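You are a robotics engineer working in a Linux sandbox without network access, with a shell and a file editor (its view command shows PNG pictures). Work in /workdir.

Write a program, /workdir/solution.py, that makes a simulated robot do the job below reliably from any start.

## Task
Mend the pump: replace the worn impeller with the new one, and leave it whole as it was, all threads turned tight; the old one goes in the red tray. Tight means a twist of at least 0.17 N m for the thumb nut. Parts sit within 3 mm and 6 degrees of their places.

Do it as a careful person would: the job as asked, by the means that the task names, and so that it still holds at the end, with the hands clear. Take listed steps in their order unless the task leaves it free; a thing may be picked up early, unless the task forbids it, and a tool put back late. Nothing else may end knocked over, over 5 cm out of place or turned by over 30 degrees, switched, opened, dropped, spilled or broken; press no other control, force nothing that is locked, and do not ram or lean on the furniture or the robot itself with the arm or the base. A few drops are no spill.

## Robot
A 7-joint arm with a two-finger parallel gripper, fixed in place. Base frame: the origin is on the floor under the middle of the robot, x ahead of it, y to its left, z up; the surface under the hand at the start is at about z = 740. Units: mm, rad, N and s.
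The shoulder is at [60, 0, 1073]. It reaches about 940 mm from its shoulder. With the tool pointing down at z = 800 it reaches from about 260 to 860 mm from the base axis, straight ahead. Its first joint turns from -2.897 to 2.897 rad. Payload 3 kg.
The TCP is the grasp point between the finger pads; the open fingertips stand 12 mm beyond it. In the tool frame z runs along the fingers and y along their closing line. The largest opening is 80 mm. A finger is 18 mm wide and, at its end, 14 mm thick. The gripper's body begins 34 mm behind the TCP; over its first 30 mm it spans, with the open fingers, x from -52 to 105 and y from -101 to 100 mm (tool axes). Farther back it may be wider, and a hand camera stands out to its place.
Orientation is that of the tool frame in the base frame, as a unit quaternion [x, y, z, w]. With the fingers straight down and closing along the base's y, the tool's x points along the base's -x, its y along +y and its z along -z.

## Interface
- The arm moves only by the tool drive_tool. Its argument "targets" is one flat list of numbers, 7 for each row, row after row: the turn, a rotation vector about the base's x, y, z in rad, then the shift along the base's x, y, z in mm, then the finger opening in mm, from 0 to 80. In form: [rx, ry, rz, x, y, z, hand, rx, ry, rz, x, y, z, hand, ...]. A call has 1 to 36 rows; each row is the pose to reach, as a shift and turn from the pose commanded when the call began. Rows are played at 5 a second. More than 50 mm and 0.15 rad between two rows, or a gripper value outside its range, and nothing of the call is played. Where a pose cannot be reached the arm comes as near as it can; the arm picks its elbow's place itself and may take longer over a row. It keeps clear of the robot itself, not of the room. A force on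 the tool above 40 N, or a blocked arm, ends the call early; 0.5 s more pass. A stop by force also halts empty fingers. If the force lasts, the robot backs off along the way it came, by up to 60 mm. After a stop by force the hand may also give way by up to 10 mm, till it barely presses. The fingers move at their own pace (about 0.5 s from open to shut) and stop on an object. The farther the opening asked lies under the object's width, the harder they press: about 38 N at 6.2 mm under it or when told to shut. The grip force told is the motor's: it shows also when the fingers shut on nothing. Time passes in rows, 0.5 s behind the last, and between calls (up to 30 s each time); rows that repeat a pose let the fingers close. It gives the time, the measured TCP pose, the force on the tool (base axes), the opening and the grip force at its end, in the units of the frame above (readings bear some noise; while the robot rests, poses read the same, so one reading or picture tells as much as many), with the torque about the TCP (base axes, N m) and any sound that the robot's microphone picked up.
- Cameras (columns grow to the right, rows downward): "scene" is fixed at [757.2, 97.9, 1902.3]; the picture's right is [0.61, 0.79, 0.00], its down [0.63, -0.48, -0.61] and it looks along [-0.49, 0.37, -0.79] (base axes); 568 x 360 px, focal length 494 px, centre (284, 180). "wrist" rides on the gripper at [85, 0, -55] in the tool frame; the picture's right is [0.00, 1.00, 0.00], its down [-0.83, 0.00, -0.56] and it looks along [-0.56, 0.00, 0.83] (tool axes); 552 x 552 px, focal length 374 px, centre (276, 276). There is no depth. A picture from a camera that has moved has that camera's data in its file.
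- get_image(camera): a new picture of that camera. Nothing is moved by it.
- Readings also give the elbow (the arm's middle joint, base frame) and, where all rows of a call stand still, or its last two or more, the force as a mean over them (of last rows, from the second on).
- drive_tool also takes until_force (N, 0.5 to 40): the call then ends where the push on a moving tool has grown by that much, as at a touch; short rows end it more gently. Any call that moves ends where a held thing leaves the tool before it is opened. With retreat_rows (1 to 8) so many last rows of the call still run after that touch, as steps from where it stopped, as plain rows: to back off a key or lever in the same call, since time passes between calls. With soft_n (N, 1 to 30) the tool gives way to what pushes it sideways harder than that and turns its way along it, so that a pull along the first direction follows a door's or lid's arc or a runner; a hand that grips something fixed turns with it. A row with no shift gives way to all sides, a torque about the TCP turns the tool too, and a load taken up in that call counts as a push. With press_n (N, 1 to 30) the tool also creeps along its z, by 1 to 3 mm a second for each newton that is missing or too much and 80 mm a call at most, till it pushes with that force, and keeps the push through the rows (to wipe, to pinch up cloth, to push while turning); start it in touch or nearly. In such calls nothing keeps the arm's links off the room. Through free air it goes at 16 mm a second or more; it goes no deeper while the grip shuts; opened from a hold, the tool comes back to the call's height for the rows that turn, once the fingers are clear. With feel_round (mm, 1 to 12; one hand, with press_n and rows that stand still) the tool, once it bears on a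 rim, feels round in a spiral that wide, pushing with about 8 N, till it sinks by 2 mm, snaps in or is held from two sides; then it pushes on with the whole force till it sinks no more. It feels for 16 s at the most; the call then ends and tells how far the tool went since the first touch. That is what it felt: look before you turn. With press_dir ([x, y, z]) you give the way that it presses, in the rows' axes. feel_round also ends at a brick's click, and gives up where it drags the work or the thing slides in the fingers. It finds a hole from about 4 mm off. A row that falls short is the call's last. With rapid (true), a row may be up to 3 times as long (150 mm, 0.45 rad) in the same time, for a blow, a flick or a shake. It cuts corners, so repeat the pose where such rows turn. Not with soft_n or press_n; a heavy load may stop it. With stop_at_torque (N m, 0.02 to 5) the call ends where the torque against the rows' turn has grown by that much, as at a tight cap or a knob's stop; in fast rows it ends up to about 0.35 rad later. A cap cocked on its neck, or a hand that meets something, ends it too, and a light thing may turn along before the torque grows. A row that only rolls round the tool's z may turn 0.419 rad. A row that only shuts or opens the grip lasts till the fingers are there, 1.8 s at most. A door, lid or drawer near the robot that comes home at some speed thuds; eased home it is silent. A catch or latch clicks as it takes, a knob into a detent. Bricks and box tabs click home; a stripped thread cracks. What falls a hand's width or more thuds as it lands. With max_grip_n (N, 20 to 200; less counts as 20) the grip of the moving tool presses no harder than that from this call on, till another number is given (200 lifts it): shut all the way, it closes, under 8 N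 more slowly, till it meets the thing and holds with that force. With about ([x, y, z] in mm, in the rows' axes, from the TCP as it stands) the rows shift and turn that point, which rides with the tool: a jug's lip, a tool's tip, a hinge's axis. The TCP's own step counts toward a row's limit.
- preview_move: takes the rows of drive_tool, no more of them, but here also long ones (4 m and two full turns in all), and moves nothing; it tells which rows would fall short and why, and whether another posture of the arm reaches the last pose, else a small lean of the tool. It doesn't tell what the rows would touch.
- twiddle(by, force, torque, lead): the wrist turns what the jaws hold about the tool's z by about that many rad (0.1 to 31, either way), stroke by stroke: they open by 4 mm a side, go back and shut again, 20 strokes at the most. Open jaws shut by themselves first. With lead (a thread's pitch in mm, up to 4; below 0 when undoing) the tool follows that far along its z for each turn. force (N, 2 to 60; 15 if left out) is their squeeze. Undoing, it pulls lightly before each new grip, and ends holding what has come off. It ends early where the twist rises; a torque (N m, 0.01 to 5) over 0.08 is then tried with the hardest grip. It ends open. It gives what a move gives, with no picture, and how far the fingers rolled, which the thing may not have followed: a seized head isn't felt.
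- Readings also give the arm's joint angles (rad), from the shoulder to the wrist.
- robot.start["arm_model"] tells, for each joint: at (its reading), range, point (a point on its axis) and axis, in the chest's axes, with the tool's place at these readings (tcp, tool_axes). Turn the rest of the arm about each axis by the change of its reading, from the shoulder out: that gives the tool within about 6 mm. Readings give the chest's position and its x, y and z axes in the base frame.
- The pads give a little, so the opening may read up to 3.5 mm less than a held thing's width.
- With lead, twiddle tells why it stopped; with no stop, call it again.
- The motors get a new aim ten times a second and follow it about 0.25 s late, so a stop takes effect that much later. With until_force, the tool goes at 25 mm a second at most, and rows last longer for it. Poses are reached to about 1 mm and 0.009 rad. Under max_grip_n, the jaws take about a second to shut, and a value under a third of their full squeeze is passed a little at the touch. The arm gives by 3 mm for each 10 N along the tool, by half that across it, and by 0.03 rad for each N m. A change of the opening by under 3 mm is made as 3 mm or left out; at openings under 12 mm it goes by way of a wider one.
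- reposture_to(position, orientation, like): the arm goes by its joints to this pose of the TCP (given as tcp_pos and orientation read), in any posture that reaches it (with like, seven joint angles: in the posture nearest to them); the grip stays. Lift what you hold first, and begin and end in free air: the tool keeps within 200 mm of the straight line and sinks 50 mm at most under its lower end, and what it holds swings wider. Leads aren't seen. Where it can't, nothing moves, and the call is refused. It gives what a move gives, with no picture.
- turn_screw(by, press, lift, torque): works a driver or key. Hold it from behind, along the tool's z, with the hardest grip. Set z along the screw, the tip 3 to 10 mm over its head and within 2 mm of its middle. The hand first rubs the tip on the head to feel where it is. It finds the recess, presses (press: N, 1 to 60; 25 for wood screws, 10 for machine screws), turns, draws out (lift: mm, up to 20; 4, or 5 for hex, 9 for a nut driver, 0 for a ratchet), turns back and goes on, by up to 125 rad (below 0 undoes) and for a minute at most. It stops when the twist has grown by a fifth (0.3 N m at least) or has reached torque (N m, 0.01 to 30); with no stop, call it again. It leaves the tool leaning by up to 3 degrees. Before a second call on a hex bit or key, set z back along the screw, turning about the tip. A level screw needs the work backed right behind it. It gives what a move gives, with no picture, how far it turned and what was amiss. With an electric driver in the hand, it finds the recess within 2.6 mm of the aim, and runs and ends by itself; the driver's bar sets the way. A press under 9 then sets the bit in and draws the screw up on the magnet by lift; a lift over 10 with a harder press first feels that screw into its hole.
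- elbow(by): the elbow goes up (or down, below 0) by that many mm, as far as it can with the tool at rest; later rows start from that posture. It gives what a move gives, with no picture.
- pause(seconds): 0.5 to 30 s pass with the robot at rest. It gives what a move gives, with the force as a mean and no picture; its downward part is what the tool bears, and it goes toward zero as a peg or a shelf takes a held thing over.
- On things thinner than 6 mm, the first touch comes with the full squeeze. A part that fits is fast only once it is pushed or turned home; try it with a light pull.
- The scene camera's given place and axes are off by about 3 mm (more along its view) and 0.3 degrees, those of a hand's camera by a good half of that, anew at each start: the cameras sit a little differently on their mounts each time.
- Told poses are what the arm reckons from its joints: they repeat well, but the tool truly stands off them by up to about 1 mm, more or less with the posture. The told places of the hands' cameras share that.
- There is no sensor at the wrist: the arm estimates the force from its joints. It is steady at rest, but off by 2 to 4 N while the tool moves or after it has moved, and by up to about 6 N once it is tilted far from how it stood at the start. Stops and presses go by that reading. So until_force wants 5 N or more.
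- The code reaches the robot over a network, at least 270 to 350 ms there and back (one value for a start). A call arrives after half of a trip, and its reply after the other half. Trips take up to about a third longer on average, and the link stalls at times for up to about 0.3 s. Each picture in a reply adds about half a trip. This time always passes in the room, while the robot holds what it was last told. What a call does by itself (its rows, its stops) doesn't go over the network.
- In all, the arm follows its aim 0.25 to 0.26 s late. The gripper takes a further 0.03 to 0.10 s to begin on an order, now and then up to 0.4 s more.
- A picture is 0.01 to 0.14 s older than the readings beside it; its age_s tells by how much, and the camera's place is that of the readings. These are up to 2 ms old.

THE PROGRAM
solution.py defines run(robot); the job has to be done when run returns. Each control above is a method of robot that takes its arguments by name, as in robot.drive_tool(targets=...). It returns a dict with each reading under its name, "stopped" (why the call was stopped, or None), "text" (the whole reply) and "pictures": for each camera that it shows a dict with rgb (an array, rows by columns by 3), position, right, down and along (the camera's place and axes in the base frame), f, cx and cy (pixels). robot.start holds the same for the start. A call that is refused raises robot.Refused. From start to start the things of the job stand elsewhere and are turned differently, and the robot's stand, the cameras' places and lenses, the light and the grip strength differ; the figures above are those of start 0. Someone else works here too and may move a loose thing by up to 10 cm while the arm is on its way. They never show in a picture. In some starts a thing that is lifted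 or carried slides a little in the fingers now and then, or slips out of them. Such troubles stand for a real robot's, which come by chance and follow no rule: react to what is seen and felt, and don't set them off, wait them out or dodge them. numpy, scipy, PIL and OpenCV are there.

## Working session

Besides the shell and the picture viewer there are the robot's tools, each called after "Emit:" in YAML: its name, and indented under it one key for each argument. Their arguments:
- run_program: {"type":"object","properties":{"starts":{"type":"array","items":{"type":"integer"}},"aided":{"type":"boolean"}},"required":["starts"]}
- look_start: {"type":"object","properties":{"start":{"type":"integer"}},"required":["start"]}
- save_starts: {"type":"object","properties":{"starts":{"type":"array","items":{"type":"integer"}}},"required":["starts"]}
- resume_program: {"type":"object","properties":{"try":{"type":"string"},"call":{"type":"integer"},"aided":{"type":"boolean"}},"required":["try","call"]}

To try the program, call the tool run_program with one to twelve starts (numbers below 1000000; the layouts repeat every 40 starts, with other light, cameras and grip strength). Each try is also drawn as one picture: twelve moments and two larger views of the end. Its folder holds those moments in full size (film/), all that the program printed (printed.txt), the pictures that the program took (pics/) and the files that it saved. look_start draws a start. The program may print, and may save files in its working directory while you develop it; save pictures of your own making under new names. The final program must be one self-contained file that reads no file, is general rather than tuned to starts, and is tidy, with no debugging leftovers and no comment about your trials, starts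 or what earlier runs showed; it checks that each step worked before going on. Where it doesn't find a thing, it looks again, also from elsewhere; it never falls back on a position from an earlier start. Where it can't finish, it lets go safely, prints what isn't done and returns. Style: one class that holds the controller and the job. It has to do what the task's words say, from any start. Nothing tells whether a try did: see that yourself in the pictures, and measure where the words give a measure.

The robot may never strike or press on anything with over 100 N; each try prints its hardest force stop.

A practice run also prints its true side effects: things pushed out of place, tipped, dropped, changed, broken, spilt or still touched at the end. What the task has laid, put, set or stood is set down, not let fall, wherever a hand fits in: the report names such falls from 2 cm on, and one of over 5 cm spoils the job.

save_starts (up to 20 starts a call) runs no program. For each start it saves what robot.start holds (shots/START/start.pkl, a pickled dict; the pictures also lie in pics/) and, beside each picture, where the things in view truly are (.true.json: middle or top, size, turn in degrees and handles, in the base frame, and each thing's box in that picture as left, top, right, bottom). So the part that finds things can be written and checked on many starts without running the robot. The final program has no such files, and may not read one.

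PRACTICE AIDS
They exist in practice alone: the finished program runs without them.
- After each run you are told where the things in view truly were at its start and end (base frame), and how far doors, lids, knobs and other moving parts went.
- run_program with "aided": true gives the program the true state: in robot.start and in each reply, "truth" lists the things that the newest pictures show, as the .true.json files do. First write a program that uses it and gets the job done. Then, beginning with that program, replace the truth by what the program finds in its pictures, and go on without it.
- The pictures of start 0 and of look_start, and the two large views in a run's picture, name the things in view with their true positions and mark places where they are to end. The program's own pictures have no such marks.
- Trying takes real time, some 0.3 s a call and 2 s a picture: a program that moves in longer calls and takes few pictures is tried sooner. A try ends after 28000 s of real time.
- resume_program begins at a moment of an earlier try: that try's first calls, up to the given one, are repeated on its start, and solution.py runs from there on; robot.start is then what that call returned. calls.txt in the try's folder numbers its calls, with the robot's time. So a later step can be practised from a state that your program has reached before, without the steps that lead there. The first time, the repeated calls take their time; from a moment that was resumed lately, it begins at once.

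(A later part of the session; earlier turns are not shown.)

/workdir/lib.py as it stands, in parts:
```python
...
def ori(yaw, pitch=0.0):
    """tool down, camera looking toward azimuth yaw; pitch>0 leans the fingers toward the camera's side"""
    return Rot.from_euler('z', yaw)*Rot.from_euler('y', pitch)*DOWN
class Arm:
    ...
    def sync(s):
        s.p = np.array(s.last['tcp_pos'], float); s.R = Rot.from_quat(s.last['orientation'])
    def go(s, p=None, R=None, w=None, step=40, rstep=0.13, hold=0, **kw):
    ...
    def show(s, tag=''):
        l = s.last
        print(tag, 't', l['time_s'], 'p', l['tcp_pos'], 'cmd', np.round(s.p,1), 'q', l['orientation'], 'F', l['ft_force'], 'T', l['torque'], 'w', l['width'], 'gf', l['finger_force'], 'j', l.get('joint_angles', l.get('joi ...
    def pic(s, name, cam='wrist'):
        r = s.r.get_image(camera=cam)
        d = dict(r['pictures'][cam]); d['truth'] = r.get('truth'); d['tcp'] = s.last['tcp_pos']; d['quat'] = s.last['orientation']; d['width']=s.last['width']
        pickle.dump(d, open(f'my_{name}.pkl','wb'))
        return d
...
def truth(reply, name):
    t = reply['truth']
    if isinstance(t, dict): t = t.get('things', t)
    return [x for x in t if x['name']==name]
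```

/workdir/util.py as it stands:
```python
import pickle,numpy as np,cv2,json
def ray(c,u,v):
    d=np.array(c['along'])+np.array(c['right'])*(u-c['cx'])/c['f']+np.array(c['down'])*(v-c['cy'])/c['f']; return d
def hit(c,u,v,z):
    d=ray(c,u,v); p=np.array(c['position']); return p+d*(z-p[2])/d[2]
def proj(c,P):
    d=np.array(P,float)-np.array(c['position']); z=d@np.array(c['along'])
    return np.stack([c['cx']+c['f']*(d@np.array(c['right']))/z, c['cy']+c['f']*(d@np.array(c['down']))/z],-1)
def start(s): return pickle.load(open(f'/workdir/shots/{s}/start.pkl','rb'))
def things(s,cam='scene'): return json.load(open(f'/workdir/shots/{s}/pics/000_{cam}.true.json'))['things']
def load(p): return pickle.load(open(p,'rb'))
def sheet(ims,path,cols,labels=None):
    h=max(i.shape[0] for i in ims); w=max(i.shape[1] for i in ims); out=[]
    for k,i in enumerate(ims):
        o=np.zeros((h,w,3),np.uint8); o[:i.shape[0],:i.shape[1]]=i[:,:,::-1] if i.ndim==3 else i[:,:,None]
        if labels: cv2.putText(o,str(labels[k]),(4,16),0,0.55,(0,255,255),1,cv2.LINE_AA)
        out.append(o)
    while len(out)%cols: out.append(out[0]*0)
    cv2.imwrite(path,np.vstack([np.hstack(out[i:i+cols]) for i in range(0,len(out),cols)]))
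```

```bash
cd /workdir; cat > kin.py <<'EOF'
import numpy as np, math
from scipy.spatial.transform import Rotation as Rot
MAST = np.array([-165.,170.]); MR = 25.
# (along forearm, along joint-6 axis, radius)
FORE = np.array([(0,0,55),(0,-82,50),(-50,-95,27),(-80,-90,27),(-110,-85,27),(-140,-75,30),(-175,-50,40),(-215,0,55),(-260,0,58),(-320,0,60)],float)
class Kin:
    def __init__(s, start):
        m = start['arm_model']; s.q0=np.array(m['at']); s.lim=np.array(m['range'])
        ch=np.array(start['chest position'])
        s.pt=np.array(m['point'])+ch; s.ax=np.array(m['axis']); s.ax/=np.linalg.norm(s.ax,axis=1)[:,None]
        s.tcp=np.array(m['tcp'])+ch; s.R=Rot.from_quat(start['orientation']).as_matrix()
    def fk(s,q):
        R=np.eye(3); t=np.zeros(3); P=[];A=[]
        for i in range(7):
            P.append(R@s.pt[i]+t); A.append(R@s.ax[i])
            Ri=Rot.from_rotvec(s.ax[i]*(q[i]-s.q0[i])).as_matrix()
            t=R@(s.pt[i]-Ri@s.pt[i])+t; R=R@Ri
        return R@s.tcp+t, R@s.R, np.array(P), np.array(A)
    def clear(s,q,detail=False):
        p,R,P,A=s.fk(q)
        C=[P[4]+a*A[4]+b*A[5] for a,b,r in FORE]; r=list(FORE[:,2])
        for k in (-55,0,55): C.append(P[3]+k*A[3]); r.append(62)
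        C.append(P[6]); r.append(50)
        for v,rr in [((0,70,-70),35),((0,-70,-70),35),((85,0,-55),30)]: C.append(p+R@np.array(v)); r.append(rr)
        d=np.linalg.norm(np.array(C)[:,:2]-MAST,axis=1)-np.array(r)-MR
        return d if detail else d.min()
    def ik(s,p,R,q,free=(0,1,3,4,5,6)):
        q=np.array(q,float); free=list(free)
        for _ in range(60):
            t,M,P,A=s.fk(q)
            e=np.r_[(p-t)/300,Rot.from_matrix(R@M.T).as_rotvec()]
            J=np.vstack([np.cross(A,t-P).T/300,A.T])[:,free]
            q[free]+=np.clip(np.linalg.solve(J.T@J+1e-4*np.eye(len(free)),J.T@e),-.3,.3)
            if np.abs(e).max()<1e-5: break
        return q,np.abs(e).max()
EOF
python3 -c "
from util import *; from kin import *; from lib import ori
np.set_printoptions(precision=2,suppress=True,linewidth=200)
for s in range(40):
    d=start(s); k=Kin(d); c=np.array([t for t in things(s) if t['name']=='pump motor'][0]['centre'])
    az=math.atan2(c[1],c[0]-60)
    p=np.array([60+520*math.cos(az),520*math.sin(az),1080])
    g,e=k.ik(p,ori(az).as_matrix(),[az,0,0,2.1,0,1.1,0])
    cl=[k.clear(k.q0+(g-k.q0)*t) for t in np.linspace(0,1,21)]
    if min(cl)<80: print(s,np.round(cl),k.clear(k.q0,True).argmin(),g, round(np.hypot(c[0]-60,c[1])))
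"

```

```text
0 [ 16.  18.  18.  19.  21.  25.  30.  37.  45.  53.  62.  72.  82.  92. 102. 111. 118. 126. 127. 123. 119.] 6 [ 1.56 -0.09  0.    2.15 -0.    1.08  0.  ] 683
3 [  4.  15.  17.  22.  26.  26.  27.  30.  35.  42.  49.  58.  67.  77.  88.  98. 108. 116. 124. 123. 118.] 4 [ 1.6  -0.09  0.    2.15  0.    1.08 -0.  ] 791
4 [ 64.  67.  70.  73.  77.  80.  85.  89.  93.  98. 103. 108. 112. 116. 120. 124. 127. 127. 124. 121. 118.] 7 [ 1.57 -0.09  0.    2.15 -0.    1.08 -0.  ] 740
10 [ 42.  49.  56.  64.  71.  79.  86.  94. 101. 106. 108. 109. 111. 112. 114. 116. 117. 119. 120. 122. 124.] 8 [ 1.36 -0.09  0.    2.15 -0.    1.08 -0.  ] 714
15 [ 28.  29.  30.  32.  35.  40.  45.  51.  59.  66.  75.  84.  93. 103. 112. 120. 127. 133. 128. 124. 119.] 0 [ 1.52 -0.09  0.    2.15 -0.    1.08  0.  ] 794
18 [ 61.  66.  72.  78.  85.  92.  99. 106. 114. 122. 130. 139. 147. 156. 165. 174. 183. 192. 201. 210. 219.] 12 [-0.06 -0.09  0.    2.15  0.    1.08 -0.  ] 782
20 [ 38.  44.  49.  54.  59.  63.  68.  73.  78.  83.  88.  93.  98. 103. 108. 113. 114. 115. 116. 117. 118.] 7 [ 1.6  -0.09  0.    2.15  0.    1.08  0.  ] 614
22 [  7.   6.   5.   6.   9.  14.  21.  30.  40.  51.  63.  76.  89. 102. 112. 122. 131. 128. 126. 124. 122.] 6 [ 1.42 -0.09  0.    2.15  0.    1.08 -0.  ] 701
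23 [ 60.  64.  69.  73.  78.  82.  87.  91.  95.  99. 103. 107. 111. 115. 119. 119. 119. 119. 119. 119. 118.] 8 [ 1.59 -0.09  0.    2.15  0.    1.08 -0.  ] 744
24 [ 74.  78.  83.  88.  91.  93.  95.  97.  99. 101. 103. 105. 107. 109. 110. 112. 114. 115. 117. 118. 119.] 8 [ 1.52 -0.09  0.    2.15 -0.    1.08 -0.  ] 609
27 [ 68.  76.  83.  90.  97. 104. 110. 116. 121. 126. 130. 134. 138. 141. 144. 146. 148. 149. 150. 150. 150.] 12 [ 0.87 -0.09  0.    2.15  0.    1.08 -0.  ] 675
32 [ 60.  67.  74.  81.  88.  94. 100. 107. 113. 120. 127. 129. 128. 127. 127. 126. 126. 125. 125. 125. 125.] 7 [ 1.34 -0.09  0.    2.15 -0.    1.08  0.  ] 681
```

```bash
cd /workdir; python3 -c "
from util import *
o=[]
for s in range(40):
    T=things(s); r=lambda t: round(float(np.hypot(t.get('centre',t.get('top'))[0]-60,t.get('centre',t.get('top'))[1])))
    o.append((max(r(t) for t in T if t['name']=='thumb nut'),s,[r(t) for t in T if t['name'] in('pump motor','new impeller','red tray')]))
print(sorted(o)[::-1])
"
cat > e4.py <<'EOF'
def run(robot):
    import time
    np.set_printoptions(precision=3,suppress=True,linewidth=200)
    a = Arm(robot); k = Kin(robot.start)
    m = truth(robot.start,'pump motor')[0]; c = np.array(m['centre']); py = math.radians(m['yaw'])
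    az=math.atan2(c[1],c[0]-60)
    def to(q):
        p,R,_,_=k.fk(q)
        a.last=robot.reposture_to(position=[float(v) for v in p],orientation=[float(v) for v in Rot.from_matrix(R).as_quat()],like=[float(v) for v in q]); a.sync()
        print('want',q,p,k.clear(q)); print(a.last['text'])
    q=k.q0.copy()
    soft=lambda q: -8*np.log(np.exp(-k.clear(q,True)/8).sum())
    for i in range(60):
        if k.clear(q)>55: break
        g=np.array([soft(q+1e-3*e)-soft(q) for e in np.eye(7)]); q+=0.01*g/np.linalg.norm(g)
    print(k.q0,[round(k.clear(k.q0+(q-k.q0)*t)) for t in np.linspace(0,1,11)])
    if i: to(q)
    g,e=k.ik(np.array([60+520*math.cos(az),520*math.sin(az),1080]),ori(az).as_matrix(),[az,0,0,2.1,0,1.1,0])
    print([round(k.clear(q+(g-q)*t)) for t in np.linspace(0,1,11)])
    to(g); a.pic('ready'); a.pic('scene','scene')
    print(robot.preview_move(targets=[0,0,0]+[float(v) for v in (c[0]-a.p[0],c[1]-a.p[1],-150)]+[80])['text'])
    print(robot.preview_move(targets=[0,0,0]+[float(v) for v in (c[0]+20*math.cos(az)-a.p[0],c[1]+20*math.sin(az)-a.p[1],-210)]+[80])['text'])
    a.go([c[0],c[1],930],hold=2); a.show(); a.pic('over')
EOF
cat lib.py kin.py e4.py > solution.py
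```

```text
[(813, 18, [782, 629, 697]), (802, 13, [767, 774, 707]), (801, 15, [794, 747, 618]), (801, 14, [767, 592, 668]), (801, 3, [791, 661, 771]), (788, 39, [754, 617, 642]), (771, 12, [761, 670, 815]), (771, 7, [749, 622, 756]), (763, 36, [745, 660, 744]), (761, 23, [744, 610, 747]), (756, 34, [730, 603, 638]), (748, 26, [716, 642, 749]), (745, 4, [740, 621, 700]), (731, 22, [701, 755, 849]), (722, 10, [714, 804, 841]), (716, 38, [683, 579, 670]), (712, 31, [692, 617, 745]), (708, 32, [681, 747, 779]), (706, 2, [695, 554, 662]), (706, 0, [683, 681, 745]), (688, 37, [686, 513, 593]), (684, 33, [650, 665, 615]), (684, 27, [675, 612, 681]), (677, 17, [647, 645, 692]), (675, 11, [672, 617, 725]), (670, 6, [644, 611, 739]), (669, 19, [668, 591, 738]), (660, 21, [631, 690, 631]), (648, 30, [621, 604, 721]), (646, 9, [644, 593, 726]), (635, 16, [617, 645, 655]), (635, 1, [615, 660, 718]), (634, 24, [609, 616, 707]), (633, 35, [621, 596, 685]), (632, 8, [626, 581, 623]), (631, 25, [622, 577, 653]), (625, 20, [614, 571, 657]), (617, 29, [604, 721, 770]), (594, 28, [577, 537, 637]), (588, 5, [562, 514, 521])]
```

Emit:
run_program:
  starts: [0,3,15,22]
  aided: true

```text
start 0: the program crashed; ended at 0 s after 1 calls; force stops 0; side effects: none; picture: runs/008_start0/film.png
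truly, at the start (base frame, mm): pump motor middle [71.0, 683.0, 806.0], turned 26.0 degrees; pump seal middle [71.0, 683.0, 808.0], turned 26.0 degrees; new impeller middle [268.0, 648.0, 761.0], turned -20.0 degrees; pump housing middle [76.0, 672.0, 839.0], turned 26.0 degrees; thumb nut middle [28.0, 662.0, 856.0], turned 26.0 degrees; thumb nut middle [114.0, 704.0, 856.0], turned 26.0 degrees; red tray top [431.0, 646.0, 753.0], turned -90.0 degrees
truly, at the end (base frame, mm): pump motor middle [71.0, 683.0, 806.0], turned 26.0 degrees; pump seal middle [71.0, 683.0, 808.0], turned 26.0 degrees; new impeller middle [268.0, 648.0, 761.0], turned -20.0 degrees; pump housing middle [76.0, 672.0, 839.0], turned 26.0 degrees; thumb nut middle [28.0, 662.0, 856.0], turned 26.0 degrees; thumb nut middle [114.0, 704.0, 856.0], turned 26.0 degrees; red tray top [431.0, 646.0, 753.0], turned -90.0 degrees
[ 1.006 -0.69   0.957  2.29   0.565  1.337  1.689] [16, 21, 23, 25, 28, 32, 36, 40, 45, 51, 57]
Traceback (most recent call last):
  File "solution.py", line 97, in run
    if i: to(q)
          ~~^^^
  File "solution.py", line 89, in to
    a.last=robot.reposture_to(position=[float(v) for v in p],orientation=[float(v) for v in Rot.from_matrix(R).as_quat()],like=[float(v) for v in q]); a.sync()
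           ~~~~~~~~~~~~~~~~~~^^^^^^^^^^^^^^^^^^^^^^^^^^^^^^^^^^^^^^^^^^^^^^^^^^^^^^^^^^^^^^^^^^^^^^^^^^^^^^^^^^^^^^^^^^^^^^^^^^^^^^^^^^^^^^^^^^^^^^^^
Refused: it found no way there; nothing moved

start 3: the program crashed; ended at 0 s after 1 calls; force stops 0; side effects: none; picture: runs/008_start3/film.png
truly, at the start (base frame, mm): pump motor middle [39.0, 791.0, 806.0], turned 13.0 degrees; new impeller middle [34.0, 660.0, 761.0], turned 123.0 degrees; pump housing middle [42.0, 779.0, 839.0], turned 13.0 degrees; thumb nut middle [-7.0, 781.0, 856.0], turned 13.0 degrees; thumb nut middle [86.0, 801.0, 856.0], turned 13.0 degrees; red tray top [325.0, 724.0, 753.0], turned -91.0 degrees
truly, at the end (base frame, mm): pump motor middle [39.0, 791.0, 806.0], turned 13.0 degrees; new impeller middle [34.0, 660.0, 761.0], turned 123.0 degrees; pump housing middle [42.0, 779.0, 839.0], turned 13.0 degrees; thumb nut middle [-7.0, 781.0, 856.0], turned 13.0 degrees; thumb nut middle [86.0, 801.0, 856.0], turned 13.0 degrees; red tray top [325.0, 724.0, 753.0], turned -91.0 degrees
[ 1.078 -0.707  1.008  2.283  0.597  1.334  1.795] [4, 13, 13, 15, 18, 23, 30, 38, 46, 50, 56]
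Traceback (most recent call last):
  File "solution.py", line 97, in run
    if i: to(q)
          ~~^^^
  File "solution.py", line 89, in to
    a.last=robot.reposture_to(position=[float(v) for v in p],orientation=[float(v) for v in Rot.from_matrix(R).as_quat()],like=[float(v) for v in q]); a.sync()
           ~~~~~~~~~~~~~~~~~~^^^^^^^^^^^^^^^^^^^^^^^^^^^^^^^^^^^^^^^^^^^^^^^^^^^^^^^^^^^^^^^^^^^^^^^^^^^^^^^^^^^^^^^^^^^^^^^^^^^^^^^^^^^^^^^^^^^^^^^^
Refused: it found no way there; nothing moved

start 15: the program crashed; ended at 0 s after 1 calls; force stops 0; side effects: none; picture: runs/008_start15/film.png
truly, at the start (base frame, mm): pump motor middle [98.0, 793.0, 806.0], turned 3.0 degrees; new impeller middle [379.0, 676.0, 761.0], turned -162.0 degrees; pump housing middle [99.0, 781.0, 839.0], turned 3.0 degrees; thumb nut middle [50.0, 790.0, 856.0], turned 3.0 degrees; thumb nut middle [146.0, 796.0, 856.0], turned 3.0 degrees; red tray top [188.0, 605.0, 753.0], turned 37.0 degrees
truly, at the end (base frame, mm): pump motor middle [98.0, 793.0, 806.0], turned 3.0 degrees; new impeller middle [379.0, 676.0, 761.0], turned -162.0 degrees; pump housing middle [99.0, 781.0, 839.0], turned 3.0 degrees; thumb nut middle [50.0, 790.0, 856.0], turned 3.0 degrees; thumb nut middle [146.0, 796.0, 856.0], turned 3.0 degrees; red tray top [188.0, 605.0, 753.0], turned 37.0 degrees
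[ 0.97  -0.772  0.88   2.341  0.582  1.393  1.566] [28, 30, 32, 34, 37, 39, 42, 45, 49, 52, 56]
Traceback (most recent call last):
  File "solution.py", line 97, in run
    if i: to(q)
          ~~^^^
  File "solution.py", line 89, in to
    a.last=robot.reposture_to(position=[float(v) for v in p],orientation=[float(v) for v in Rot.from_matrix(R).as_quat()],like=[float(v) for v in q]); a.sync()
           ~~~~~~~~~~~~~~~~~~^^^^^^^^^^^^^^^^^^^^^^^^^^^^^^^^^^^^^^^^^^^^^^^^^^^^^^^^^^^^^^^^^^^^^^^^^^^^^^^^^^^^^^^^^^^^^^^^^^^^^^^^^^^^^^^^^^^^^^^^
Refused: it found no way there; nothing moved

start 22: the program crashed; ended at 0 s after 1 calls; force stops 0; side effects: none; picture: runs/008_start22/film.png
truly, at the start (base frame, mm): pump motor middle [162.0, 694.0, 806.0], turned 27.0 degrees; pump seal middle [162.0, 694.0, 808.0], turned 27.0 degrees; new impeller middle [330.0, 705.0, 761.0], turned 109.0 degrees; pump housing middle [167.0, 683.0, 839.0], turned 27.0 degrees; thumb nut middle [119.0, 672.0, 856.0], turned 27.0 degrees; thumb nut middle [205.0, 716.0, 856.0], turned 27.0 degrees; red tray top [461.0, 748.0, 753.0], turned -87.0 degrees
truly, at the end (base frame, mm): pump motor middle [162.0, 694.0, 806.0], turned 27.0 degrees; pump seal middle [162.0, 694.0, 808.0], turned 27.0 degrees; new impeller middle [330.0, 705.0, 761.0], turned 109.0 degrees; pump housing middle [167.0, 683.0, 839.0], turned 27.0 degrees; thumb nut middle [119.0, 672.0, 856.0], turned 27.0 degrees; thumb nut middle [205.0, 716.0, 856.0], turned 27.0 degrees; red tray top [461.0, 748.0, 753.0], turned -87.0 degrees
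[ 0.93  -0.711  1.059  2.383  0.649  1.236  1.619] [7, 11, 13, 17, 21, 25, 31, 36, 43, 49, 56]
Traceback (most recent call last):
  File "solution.py", line 97, in run
    if i: to(q)
          ~~^^^
  File "solution.py", line 89, in to
    a.last=robot.reposture_to(position=[float(v) for v in p],orientation=[float(v) for v in Rot.from_matrix(R).as_quat()],like=[float(v) for v in q]); a.sync()
           ~~~~~~~~~~~~~~~~~~^^^^^^^^^^^^^^^^^^^^^^^^^^^^^^^^^^^^^^^^^^^^^^^^^^^^^^^^^^^^^^^^^^^^^^^^^^^^^^^^^^^^^^^^^^^^^^^^^^^^^^^^^^^^^^^^^^^^^^^^
Refused: it found no way there; nothing moved
```

```bash
cd /workdir; ls -l --time-style=full-iso runs/*/my_ready.pkl runs/*/my_over.pkl
```

```text
ls: cannot access 'runs/*/my_ready.pkl': No such file or directory
ls: cannot access 'runs/*/my_over.pkl': No such file or directory
```

```bash
cd /workdir; cat > e4.py <<'EOF'
def run(robot):
    np.set_printoptions(precision=3,suppress=True,linewidth=200)
    a = Arm(robot); k = Kin(robot.start)
    m = truth(robot.start,'pump motor')[0]; c = np.array(m['centre']); py = math.radians(m['yaw'])
    az=math.atan2(c[1],c[0]-60)
    def st(tag):
        q=np.array(a.last['joint angles']); print(tag,a.last['time_s'],a.last['tcp_pos'],q,round(k.clear(q)),a.last['elbow'],a.last['stopped'],[x for x in a.last if 'lean' in x])
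    def to(q):
        p,R,_,_=k.fk(q)
        try:
            a.last=robot.reposture_to(position=[float(v) for v in p],orientation=[float(v) for v in Rot.from_matrix(R).as_quat()],like=[float(v) for v in q]); a.sync()
        except robot.Refused as e:
            print('refused',e); return False
        print('want',q,p); st('got'); return True
    g,e=k.ik(np.array([60+520*math.cos(az),520*math.sin(az),1080]),ori(az).as_matrix(),[az,0,0,2.1,0,1.1,0])
    st('start')
    print(robot.preview_move(targets=[0,0,0,100,0,0,80])['text'])
    for i in range(8):
        if to(g): break
        a.go(a.p+[15,0,0]); st('x')
    a.pic('ready')
    print(robot.preview_move(targets=[0,0,0]+[float(v) for v in (c[0]+20*math.cos(az)-a.p[0],c[1]+20*math.sin(az)-a.p[1],-210)]+[80])['text'])
    a.go([c[0],c[1],930],hold=2); a.show(); a.pic('over')
EOF
cat lib.py kin.py e4.py > solution.py
```

```text
(no output)
```

Emit:
run_program:
  starts: [0,3,15,22]
  aided: true

```text
start 0: the program crashed; ended at 10 s after 15 calls; force stops 0; side effects: none; picture: runs/009_start0/film.png
truly, at the start (base frame, mm): pump motor middle [71.0, 683.0, 806.0], turned 26.0 degrees; pump seal middle [71.0, 683.0, 808.0], turned 26.0 degrees; new impeller middle [268.0, 648.0, 761.0], turned -20.0 degrees; pump housing middle [76.0, 672.0, 839.0], turned 26.0 degrees; thumb nut middle [28.0, 662.0, 856.0], turned 26.0 degrees; thumb nut middle [114.0, 704.0, 856.0], turned 26.0 degrees; red tray top [431.0, 646.0, 753.0], turned -90.0 degrees
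truly, at the end (base frame, mm): pump motor middle [71.0, 683.0, 806.0], turned 26.0 degrees; pump seal middle [71.0, 683.0, 808.0], turned 26.0 degrees; new impeller middle [268.0, 648.0, 761.0], turned -20.0 degrees; pump housing middle [76.0, 672.0, 839.0], turned 26.0 degrees; thumb nut middle [28.0, 662.0, 856.0], turned 26.0 degrees; thumb nut middle [114.0, 704.0, 856.0], turned 26.0 degrees; red tray top [431.0, 646.0, 753.0], turned -90.0 degrees
start 0.0 [-186.3, 365.9, 1118.6] [ 1.007 -0.689  0.958  2.29   0.565  1.337  1.689] 16 [-85.0, -103.0, 1347.0] None []
every row is in reach
refused it found no way there; nothing moved
x 1.5 [-170.9, 365.5, 1118.5] [ 1.012 -0.703  0.925  2.314  0.56   1.339  1.658] 23 [-84.1, -106.1, 1346.0] None []
refused it found no way there; nothing moved
x 2.8 [-156.6, 365.6, 1118.8] [ 1.016 -0.712  0.897  2.337  0.553  1.339  1.63 ] 25 [-83.1, -108.0, 1345.9] None []
refused it found no way there; nothing moved
x 4.1 [-141.2, 365.9, 1118.5] [ 1.016 -0.721  0.869  2.358  0.546  1.339  1.6  ] 27 [-82.1, -110.1, 1345.9] None []
refused it found no way there; nothing moved
x 5.4 [-126.0, 365.7, 1118.3] [ 0.962 -0.771  0.874  2.372  0.579  1.367  1.536] 27 [-95.9, -112.9, 1336.1] None []
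refused it found no way there; nothing moved
x 7.0 [-111.2, 366.0, 1118.8] [ 0.864 -0.855  0.902  2.381  0.644  1.419  1.442] 23 [-122.1, -114.1, 1319.1] None []
refused it found no way there; nothing moved
x 8.3 [-96.9, 365.6, 1118.9] [ 0.808 -0.906  0.906  2.391  0.675  1.452  1.375] 21 [-137.1, -111.8, 1307.9] None []
refused it found no way there; nothing moved
STOPPED stopped in row 1: the arm was blocked; the commanded pose is now the measured one
Traceback (most recent call last):
  File "solution.py", line 100, in run
    a.go(a.p+[15,0,0]); st('x')
    ~~~~^^^^^^^^^^^^^^
  File "solution.py", line 26, in go
    if 'until_force' not in kw and 'stop_at_torque' not in kw and 'press_n' not in kw: raise RuntimeError(s.last['text'])
                                                                                       ^^^^^^^^^^^^^^^^^^^^^^^^^^^^^^^^^^
RuntimeError: time_s: 9.8
tcp_pos: [-96.1, 366.1, 1118.8]
orientation: [0.0, 1.0, -0.001, -0.001]
ft_force: [0.0, 0.0, -0.4]
torque: [0.13, 0.06, -0.05]
width: 79.9
finger_force: 0.0
joint angles: [0.771, -0.942, 0.922, 2.388, 0.703, 1.478, 1.351]
elbow: [-147.9, -110.0, 1298.8]
joints allow a turn about the tool's z of: [1.047, -0.175]
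the forearm leant on something, up to 14 N
chest position: [0.3, 0.2, 1073.1]
chest axes: [[1.0, 0.0, -0.0002], [0.0, 1.0, -0.0003], [0.0002, 0.0003, 1.0]]
stops so far: 1
stopped in row 1: the arm was blocked; the commanded pose is now the measured one

start 3: the program ran to its end; ended at 16 s after 21 calls; force stops 0; side effects: none; picture: runs/009_start3/film.png
truly, at the start (base frame, mm): pump motor middle [39.0, 791.0, 806.0], turned 13.0 degrees; new impeller middle [34.0, 660.0, 761.0], turned 123.0 degrees; pump housing middle [42.0, 779.0, 839.0], turned 13.0 degrees; thumb nut middle [-7.0, 781.0, 856.0], turned 13.0 degrees; thumb nut middle [86.0, 801.0, 856.0], turned 13.0 degrees; red tray top [325.0, 724.0, 753.0], turned -91.0 degrees
truly, at the end (base frame, mm): pump motor middle [39.0, 791.0, 806.0], turned 13.0 degrees; pump seal middle [39.0, 791.0, 808.0], turned 13.0 degrees; new impeller middle [34.0, 660.0, 761.0], turned 123.0 degrees; pump housing middle [42.0, 779.0, 839.0], turned 13.0 degrees; thumb nut middle [-7.0, 781.0, 856.0], turned 13.0 degrees; thumb nut middle [86.0, 801.0, 856.0], turned 13.0 degrees; red tray top [325.0, 724.0, 753.0], turned -91.0 degrees; drain pump board middle [56.0, 787.0, 744.0], turned -1.0 degrees
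start 0.0 [-234.5, 336.4, 1110.7] [ 1.077 -0.707  1.009  2.283  0.597  1.333  1.796] 4 [-83.0, -118.0, 1342.0] None []
every row is in reach
refused it found no way there; nothing moved
x 1.6 [-219.7, 335.8, 1110.4] [ 1.091 -0.723  0.974  2.313  0.595  1.337  1.766] 8 [-80.9, -123.1, 1341.1] None []
refused it found no way there; nothing moved
x 3.0 [-204.7, 336.7, 1110.6] [ 1.098 -0.735  0.942  2.339  0.59   1.337  1.738] 4 [-80.0, -125.9, 1339.9] None []
refused it found no way there; nothing moved
x 4.5 [-189.7, 336.6, 1110.4] [ 1.105 -0.749  0.911  2.365  0.583  1.339  1.709] 0 [-77.9, -130.1, 1338.8] None []
refused it found no way there; nothing moved
x 5.8 [-175.0, 336.2, 1110.6] [ 1.11  -0.764  0.881  2.389  0.578  1.34   1.681] -1 [-76.9, -133.9, 1337.9] None []
refused it found no way there; nothing moved
x 7.4 [-159.4, 336.9, 1110.3] [ 1.086 -0.794  0.869  2.41   0.588  1.356  1.634] 0 [-83.9, -137.2, 1332.0] None []
refused it found no way there; nothing moved
x 8.8 [-144.8, 336.7, 1110.5] [ 1.033 -0.848  0.871  2.426  0.621  1.386  1.567] 1 [-98.2, -141.0, 1322.0] None []
refused it found no way there; nothing moved
x 10.2 [-129.7, 336.9, 1110.4] [ 1.033 -0.855  0.845  2.447  0.609  1.386  1.541] 5 [-97.0, -142.0, 1322.0] None []
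refused it found no way there; nothing moved
x 11.6 [-114.1, 336.7, 1110.7] [ 1.031 -0.862  0.819  2.468  0.595  1.384  1.511] 10 [-95.9, -142.8, 1321.9] None []
would fall short: row 1 (row 1: the arm would meet the robot's body; short by 307.0 mm and 0.0 rad; no clear posture reaches the last pose from here; it does with the tool turned by [0.367, 0.367, 0.0] rad about the base axes)
 t 15.4 p [-46.4, 537.6, 1030.8] cmd [ 39. 791. 930.] q [-0.002, 1.0, -0.001, 0.001] F [-0.7, -2.0, -0.5] T [0.13, 0.0, 0.04] w 80.0 gf 0.0 j [-0.093, -1.377, 1.302, 2.014, 1.274, 1.724, 0.983]

start 15: the program ran to its end; ended at 15 s after 21 calls; force stops 0; side effects: none; picture: runs/009_start15/film.png
truly, at the start (base frame, mm): pump motor middle [98.0, 793.0, 806.0], turned 3.0 degrees; new impeller middle [379.0, 676.0, 761.0], turned -162.0 degrees; pump housing middle [99.0, 781.0, 839.0], turned 3.0 degrees; thumb nut middle [50.0, 790.0, 856.0], turned 3.0 degrees; thumb nut middle [146.0, 796.0, 856.0], turned 3.0 degrees; red tray top [188.0, 605.0, 753.0], turned 37.0 degrees
truly, at the end (base frame, mm): pump motor middle [98.0, 793.0, 806.0], turned 3.0 degrees; new impeller middle [379.0, 676.0, 761.0], turned -162.0 degrees; pump housing middle [99.0, 781.0, 839.0], turned 3.0 degrees; thumb nut middle [50.0, 790.0, 856.0], turned 3.0 degrees; thumb nut middle [146.0, 796.0, 856.0], turned 3.0 degrees; red tray top [188.0, 605.0, 753.0], turned 37.0 degrees
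start 0.0 [-139.8, 362.9, 1128.0] [ 0.97  -0.773  0.88   2.34   0.583  1.393  1.566] 28 [-96.0, -115.1, 1336.1] None []
would fall short: row 1 (row 1: the arm would meet the robot's body; short by 22.0 mm and 0.0 rad; another posture of the arm reaches the last pose)
refused it found no way there; nothing moved
x 1.6 [-124.4, 363.1, 1127.9] [ 0.97  -0.778  0.852  2.361  0.572  1.391  1.538] 31 [-95.1, -116.1, 1336.0] None []
refused it found no way there; nothing moved
x 3.2 [-110.0, 362.6, 1128.0] [ 0.873 -0.862  0.88   2.37   0.635  1.443  1.443] 27 [-121.0, -117.1, 1318.2] None []
refused it found no way there; nothing moved
x 4.6 [-94.9, 363.2, 1128.0] [ 0.813 -0.911  0.883  2.381  0.665  1.473  1.375] 24 [-136.0, -113.9, 1308.1] None []
refused it found no way there; nothing moved
x 6.2 [-80.2, 362.9, 1128.1] [ 0.689 -1.023  0.909  2.382  0.745  1.557  1.262] 16 [-169.1, -104.1, 1281.0] None []
refused it found no way there; nothing moved
x 8.0 [-65.4, 363.1, 1128.1] [ 0.545 -1.166  0.927  2.379  0.836  1.67   1.133] 5 [-206.0, -84.0, 1242.9] None []
refused it found no way there; nothing moved
x 9.3 [-64.9, 362.8, 1128.0] [ 0.546 -1.166  0.927  2.381  0.834  1.669  1.133] 5 [-206.0, -84.0, 1242.9] None []
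refused it found no way there; nothing moved
x 10.7 [-64.9, 362.8, 1128.0] [ 0.546 -1.166  0.927  2.381  0.834  1.669  1.133] 5 [-206.0, -84.0, 1242.9] None []
refused it found no way there; nothing moved
x 12.1 [-64.9, 362.8, 1128.0] [ 0.546 -1.166  0.927  2.381  0.834  1.669  1.133] 5 [-206.0, -84.0, 1242.9] None []
would fall short: row 1 (row 1: the arm would meet the robot's body; short by 511.0 mm and 0.0 rad; no clear posture reaches the last pose from here; it does with the tool turned by [0.367, 0.367, 0.0] rad about the base axes)
 t 13.9 p [-64.9, 362.8, 1128.0] cmd [ 98. 793. 930.] q [0.0, 1.0, 0.0, -0.003] F [-1.3, 0.2, -0.1] T [-0.12, -0.09, 0.12] w 80.0 gf 0.0 j [0.546, -1.166, 0.927, 2.381, 0.834, 1.669, 1.133]

start 22: the program crashed; ended at 6 s after 9 calls; force stops 0; side effects: none; picture: runs/009_start22/film.png
truly, at the start (base frame, mm): pump motor middle [162.0, 694.0, 806.0], turned 27.0 degrees; pump seal middle [162.0, 694.0, 808.0], turned 27.0 degrees; new impeller middle [330.0, 705.0, 761.0], turned 109.0 degrees; pump housing middle [167.0, 683.0, 839.0], turned 27.0 degrees; thumb nut middle [119.0, 672.0, 856.0], turned 27.0 degrees; thumb nut middle [205.0, 716.0, 856.0], turned 27.0 degrees; red tray top [461.0, 748.0, 753.0], turned -87.0 degrees
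truly, at the end (base frame, mm): pump motor middle [162.0, 694.0, 806.0], turned 27.0 degrees; pump seal middle [162.0, 694.0, 808.0], turned 27.0 degrees; new impeller middle [330.0, 705.0, 761.0], turned 109.0 degrees; pump housing middle [167.0, 683.0, 839.0], turned 27.0 degrees; thumb nut middle [119.0, 672.0, 856.0], turned 27.0 degrees; thumb nut middle [205.0, 716.0, 856.0], turned 27.0 degrees; red tray top [461.0, 748.0, 753.0], turned -87.0 degrees
start 0.0 [-174.7, 371.2, 1066.8] [ 0.93  -0.71   1.059  2.384  0.649  1.236  1.618] 7 [-102.9, -98.1, 1338.8] None []
every row is in reach
refused it found no way there; nothing moved
x 1.6 [-160.3, 370.8, 1066.8] [ 0.937 -0.719  1.028  2.409  0.644  1.234  1.59 ] 10 [-101.0, -99.9, 1339.1] None []
refused it found no way there; nothing moved
x 3.0 [-144.8, 371.5, 1067.3] [ 0.939 -0.726  1.     2.429  0.635  1.234  1.56 ] 11 [-100.0, -101.1, 1339.0] None []
refused it found no way there; nothing moved
x 4.4 [-129.8, 370.8, 1066.9] [ 0.89  -0.78   1.004  2.445  0.675  1.267  1.494] 11 [-114.2, -105.1, 1328.9] None []
refused it found no way there; nothing moved
STOPPED stopped in row 1: the arm was blocked (forearm on something outside); the commanded pose is now the measured one
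Traceback (most recent call last):
  File "solution.py", line 100, in run
    a.go(a.p+[15,0,0]); st('x')
    ~~~~^^^^^^^^^^^^^^
  File "solution.py", line 26, in go
    if 'until_force' not in kw and 'stop_at_torque' not in kw and 'press_n' not in kw: raise RuntimeError(s.last['text'])
                                                                                       ^^^^^^^^^^^^^^^^^^^^^^^^^^^^^^^^^^
RuntimeError: time_s: 6.2
tcp_pos: [-128.8, 371.0, 1067.1]
orientation: [0.001, 1.0, -0.001, -0.001]
ft_force: [0.1, 0.7, 0.3]
torque: [-0.1, -0.04, 0.06]
width: 80.0
finger_force: 0.1
joint angles: [0.826, -0.855, 1.04, 2.436, 0.74, 1.318, 1.442]
elbow: [-135.8, -107.0, 1311.9]
joints allow a turn about the tool's z of: [0.873, -0.349]
the forearm leant on something, up to 26 N
chest position: [0.4, -0.0, 1073.1]
chest axes: [[1.0, 0.0, -0.0003], [0.0, 1.0, 0.0001], [0.0003, -0.0001, 1.0]]
stops so far: 1
stopped in row 1: the arm was blocked (forearm on something outside); the commanded pose is now the measured one
```

```bash
cd /workdir; ls -l --time-style=full-iso runs/*/my_ready.pkl runs/*/my_over.pkl
```

```text
-rw-r--r-- 1 agent agent 915493 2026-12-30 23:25:32.102544477 +0000 runs/009_start15/my_over.pkl
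-rw-r--r-- 1 agent agent 915493 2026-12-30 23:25:30.089545588 +0000 runs/009_start15/my_ready.pkl
-rw-r--r-- 1 agent agent 915746 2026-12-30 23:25:32.836101642 +0000 runs/009_start3/my_over.pkl
-rw-r--r-- 1 agent agent 915493 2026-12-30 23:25:29.697296037 +0000 runs/009_start3/my_ready.pkl
```

```bash
cd /workdir; sed -i 's/C=\[P\[4\]+a\*A\[4\]+b\*A\[5\]/C=[P[4]+a*A[4]-b*A[5]/' kin.py
cat > e5.py <<'EOF'
def run(robot):
    a = Arm(robot)
    a.go([250,480,1350], ori(math.pi/2)); a.show()
    a.go([250,480,1350], ori(math.radians(170))); a.show()
    a.go([230,450,1420], ori(math.radians(215), -1.0)); a.show(); a.pic('mast0')
    a.go([230,400,1500], ori(math.radians(210), -1.0)); a.show(); a.pic('mast1')
    a.go([300,200,1500], ori(math.radians(185), -1.0)); a.show(); a.pic('mast2')
EOF
cat lib.py kin.py e5.py > solution.py
python3 -c "
from util import *; from kin import *; from lib import ori
np.set_printoptions(precision=2,suppress=True,linewidth=200)
for s in range(40):
    d=start(s); k=Kin(d); c=np.array([t for t in things(s) if t['name']=='pump motor'][0]['centre'])
    az=math.atan2(c[1],c[0]-60)
    p=np.array([60+520*math.cos(az),520*math.sin(az),1080])
    g,e=k.ik(p,ori(az).as_matrix(),[az,0,0,2.1,0,1.1,0])
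    cl=[k.clear(k.q0+(g-k.q0)*t) for t in np.linspace(0,1,21)]
    if min(cl)<60: print(s,np.round(cl),k.clear(k.q0,True).argmin())
"
```

```text
0 [ 12.   2.  -7. -19. -33. -48. -46. -31. -16.  -0.  15.  30.  45.  60.  73.  85.  98. 110. 122. 123. 119.] 6
1 [ -2.   4.   9.  15.  22.  29.  35.  41.  48.  55.  62.  69.  77.  85.  93.  99. 106. 113. 120. 121. 118.] 3
3 [ 15.  15.  17.  13.   1. -15. -31. -45. -43. -27. -11.   6.  22.  39.  55.  69.  82.  96. 109. 121. 118.] 0
4 [  1.   6.  12.  19.  25.  32.  40.  47.  55.  62.  70.  78.  85.  92.  98. 105. 112. 119. 124. 121. 118.] 5
10 [ 34.  41.  49.  57.  64.  72.  80.  88.  96. 105. 108. 109. 111. 112. 114. 116. 117. 119. 120. 122. 124.] 6
15 [  4.  -8. -20. -32. -42. -40. -29. -16.  -1.  13.  28.  42.  57.  71.  84.  96. 108. 120. 128. 124. 119.] 5
20 [ 14.  19.  25.  31.  37.  43.  49.  55.  61.  67.  72.  78.  84.  90.  96. 102. 108. 114. 116. 117. 118.] 6
22 [  7.  -5. -16. -26. -34. -45. -39. -23.  -7.  10.  27.  43.  59.  75.  90. 106. 121. 128. 126. 124. 122.] 6
23 [ 42.  47.  51.  56.  61.  66.  71.  75.  80.  85.  90.  94.  99. 104. 108. 113. 117. 119. 119. 119. 118.] 6
32 [ 29.  37.  46.  54.  63.  71.  80.  89.  98. 106. 115. 124. 128. 127. 127. 126. 126. 125. 125. 125. 125.] 6
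```

Emit:
run_program:
  starts: [8]
  aided: true

```text
start 8: the program ran to its end; ended at 14 s after 8 calls; force stops 0; side effects: none; picture: runs/010_start8/film.png
truly, at the start (base frame, mm): pump motor middle [73.0, 626.0, 806.0], turned -6.0 degrees; pump seal middle [73.0, 626.0, 808.0], turned -6.0 degrees; new impeller middle [203.0, 563.0, 761.0], turned -175.0 degrees; pump housing middle [72.0, 614.0, 839.0], turned -6.0 degrees; thumb nut middle [25.0, 631.0, 856.0], turned -6.0 degrees; thumb nut middle [121.0, 621.0, 856.0], turned -6.0 degrees; red tray top [371.0, 540.0, 753.0], turned 133.0 degrees; tray middle [371.0, 540.0, 760.0], turned -137.0 degrees; drain pump board middle [182.0, 693.0, 744.0], turned -4.0 degrees
truly, at the end (base frame, mm): pump motor middle [73.0, 626.0, 806.0], turned -6.0 degrees; pump seal middle [73.0, 626.0, 808.0], turned -6.0 degrees; new impeller middle [203.0, 563.0, 761.0], turned -175.0 degrees; pump housing middle [72.0, 614.0, 839.0], turned -6.0 degrees; thumb nut middle [25.0, 631.0, 856.0], turned -6.0 degrees; thumb nut middle [121.0, 621.0, 856.0], turned -6.0 degrees; red tray top [371.0, 540.0, 753.0], turned 133.0 degrees
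 t 3.3 p [250.2, 480.4, 1349.9] cmd [ 250.  480. 1350.] q [0.708, -0.706, 0.002, -0.002] F [-0.3, -0.8, -1.0] T [-0.04, 0.14, -0.19] w 80.0 gf 0.1 j [1.279, -0.033, -0.08, 1.382, -0.007, 1.791, -0.377]
 t 6.4 p [250.2, 480.0, 1350.0] cmd [ 250.  480. 1350.] q [0.996, -0.087, 0.001, 0.001] F [-1.0, 0.2, 0.3] T [0.04, -0.17, -0.15] w 80.0 gf 0.1 j [1.253, -0.031, -0.058, 1.379, -0.003, 1.796, -1.772]
 t 8.5 p [239.5, 464.9, 1387.0] cmd [ 230.  450. 1420.] q [0.959, 0.104, -0.253, 0.079] F [-1.2, 0.9, -3.1] T [-0.15, 0.1, -0.28] w 80.0 gf 0.1 j [1.037, 0.541, -0.093, 0.419, 0.607, 2.574, -1.958]
 t 10.3 p [239.5, 456.4, 1394.0] cmd [ 230.  400. 1500.] q [0.959, 0.1, -0.255, 0.078] F [-1.5, -0.5, -2.0] T [-0.12, 0.17, -0.21] w 80.0 gf 0.1 j [1.025, 0.522, -0.086, 0.431, 0.613, 2.583, -1.948]
 t 13.4 p [308.8, 255.8, 1393.9] cmd [ 300.  200. 1500.] q [0.958, -0.107, -0.266, 0.02] F [-0.8, 0.3, -1.1] T [-0.17, 0.19, -0.24] w 80.0 gf 0.1 j [0.949, -0.208, -0.312, 1.44, 0.363, 2.295, -2.075]
```

```bash
cd /workdir; python3 -c "
from util import *
R='runs/010_start8/'
ims=[]
for n in ['mast0','mast1','mast2']:
    c=load(R+f'my_{n}.pkl'); im=(255*(c['rgb']/255.)**0.6).astype(np.uint8)
    for z in range(1200,1700,100):
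        t=np.linspace(0,6.3,30); P=np.c_[-165+25*np.cos(t),170+25*np.sin(t),z+0*t]
        cv2.polylines(im,[np.int32(proj(c,P))],True,(255,0,0),1)
    ims.append(im[::-1,::-1])
sheet(ims,'tmp/b.png',3)
"
```

```text
(no output)
```

View /workdir/tmp/b.png

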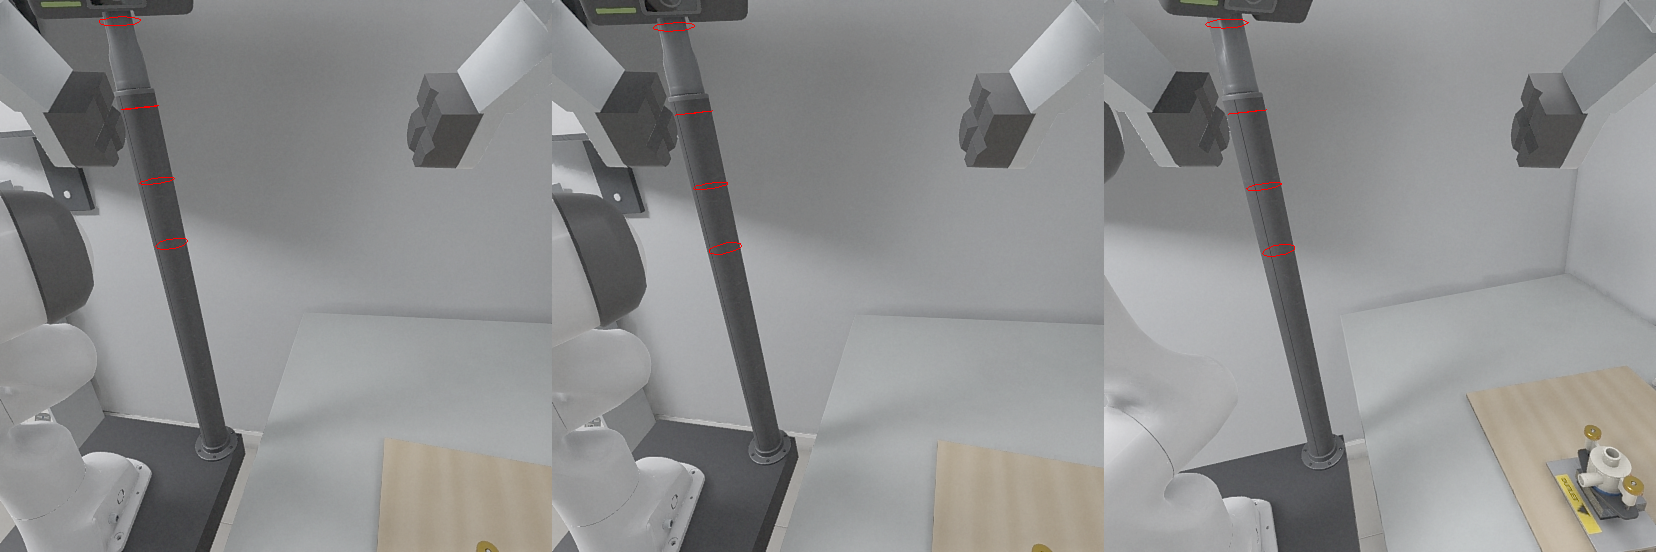

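```bash
cd /workdir; python3 -c "
from util import *
for s,pts in [(0,[(275,20),(72,108)]),(3,[(320,44),(113,93)]),(15,[(231,2),(40,145)]),(20,[(275,50),(80,112)]),(23,[(230,56),(5,135)]),(24,[(302,50),(68,100)]),(34,[(0,255),(340,58)])]:
    print(s,[np.round(hit(start(s)['pictures']['scene'],u,v,740)) for u,v in pts])
c=load('runs/005_start8/my_mast.pkl'); print([np.round(hit(c,551-u,551-v,740)) for u,v in [(393,330),(550,362)]])
"
cat > plan.py <<'EOF'
from util import *; from kin import *; from lib import ori
np.set_printoptions(precision=2,suppress=True,linewidth=200)
class P(Kin):
    def spheres(s,q):
        p,R,Pt,A=s.fk(q)
        C=[Pt[4]+a*A[4]-b*A[5] for a,b,r in FORE]; r=list(FORE[:,2])
        for k in (-55,0,55): C.append(Pt[3]+k*A[3]); r.append(62)
        C.append(Pt[2]-100*A[2]); r.append(62)
        n=len(C)
        for v,rr in [((0,0,-210),50),((0,0,-140),55),((0,70,-70),38),((0,-70,-70),38),((0,0,-70),52),((85,0,-55),30),((0,40,-5),20),((0,-40,-5),20)]: C.append(p+R@np.array(v)); r.append(rr)
        return np.array(C),np.array(r),n,Pt,A
    def room(s,q,det=False):
        C,r,n,Pt,A=s.spheres(q)
        h=np.linalg.norm(C[:,:2]-MAST,axis=1)
        mast=np.hypot(h,np.maximum(C[:,2]-1500,0))-r-MR
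        head=np.hypot(np.maximum(h-110,0),np.maximum(np.abs(C[:,2]-1530)-40,0))-r
        wall=C[:,0]-r+470
        B=np.array([[60,0,900],[60,0,1000],Pt[1]+60*A[1],Pt[1],Pt[1]-60*A[1],Pt[1]+120*A[2],Pt[1]+220*A[2]])
        me=np.linalg.norm(C[n:,None]-B,axis=2).min(1)-r[n:]-70
        v=[mast.min(),head.min(),wall.min(),me.min(),(C[:,2]-r).min()-900]
        return np.array(v) if det else min(v)
if __name__=='__main__':
    from scipy.optimize import minimize
    ks=[P(start(s)) for s in (0,3,15,22)]; k=ks[0]
    goal=np.array([1.2,-0.09,0,2.15,0,1.08,0])
    # seed: out of the hollow, back, over the shoulder, forward
    def ikw(p,yaw,q):
        q,e=k.ik(np.array(p,float),ori(yaw).as_matrix(),q,free=range(7)); return q
    q1=ikw([-300,340,1130],0.2,k.q0); q2=ikw([-300,150,1200],0.2,q1); q3=ikw([-240,0,1280],0.2,q2); q4=ikw([-50,-10,1330],0.2,q3); q5=ikw([200,150,1300],0.2,q4)
    for q in (q1,q2,q3,q4,q5): print(q,k.room(q,True),k.fk(q)[2][3])
EOF
python3 plan.py
```

```text
0 [array([-615., 1104.,  740.]), array([-630.,  267.,  740.])]
3 [array([-719., 1242.,  740.]), array([-761.,  373.,  740.])]
15 [array([-693., 1207.,  740.]), array([-542.,  302.,  740.])]
20 [array([-760., 1125.,  740.]), array([-746.,  292.,  740.])]
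23 [array([-692., 1148.,  740.]), array([-726.,  342.,  740.])]
24 [array([-597., 1102.,  740.]), array([-633.,  259.,  740.])]
34 [array([-291., 1164.,  740.]), array([ 823., 1112.,  740.])]
[array([-694.,  259.,  740.]), array([-724.,  634.,  740.])]
[ 1.01 -0.61  1.15  2.1   0.56  1.35  1.74] [ 30.49  46.1   56.69 292.93 215.  ] [ -84.91  -88.92 1351.88]
[ 1.4  -1.04  0.84  2.2   0.7   1.74  1.85] [ 55.87  31.84  56.69 246.76 221.29] [ -41.49 -229.69 1281.91]
[ 1.66 -1.23  0.59  2.13  0.65  2.08  2.03] [ 71.85  25.81 116.69 226.31 182.41] [  38.41 -278.66 1242.13]
[ 1.84 -1.34  0.2   2.17  0.26  2.3   1.87] [ 87.43  50.51 306.69 177.67 159.62] [ 121.88 -283.63 1222.87]
[ 2.04 -1.24 -0.38  2.22 -0.42  2.11  1.49] [229.1  156.34 548.95 174.   180.3 ] [ 211.48 -231.41 1246.95]
```

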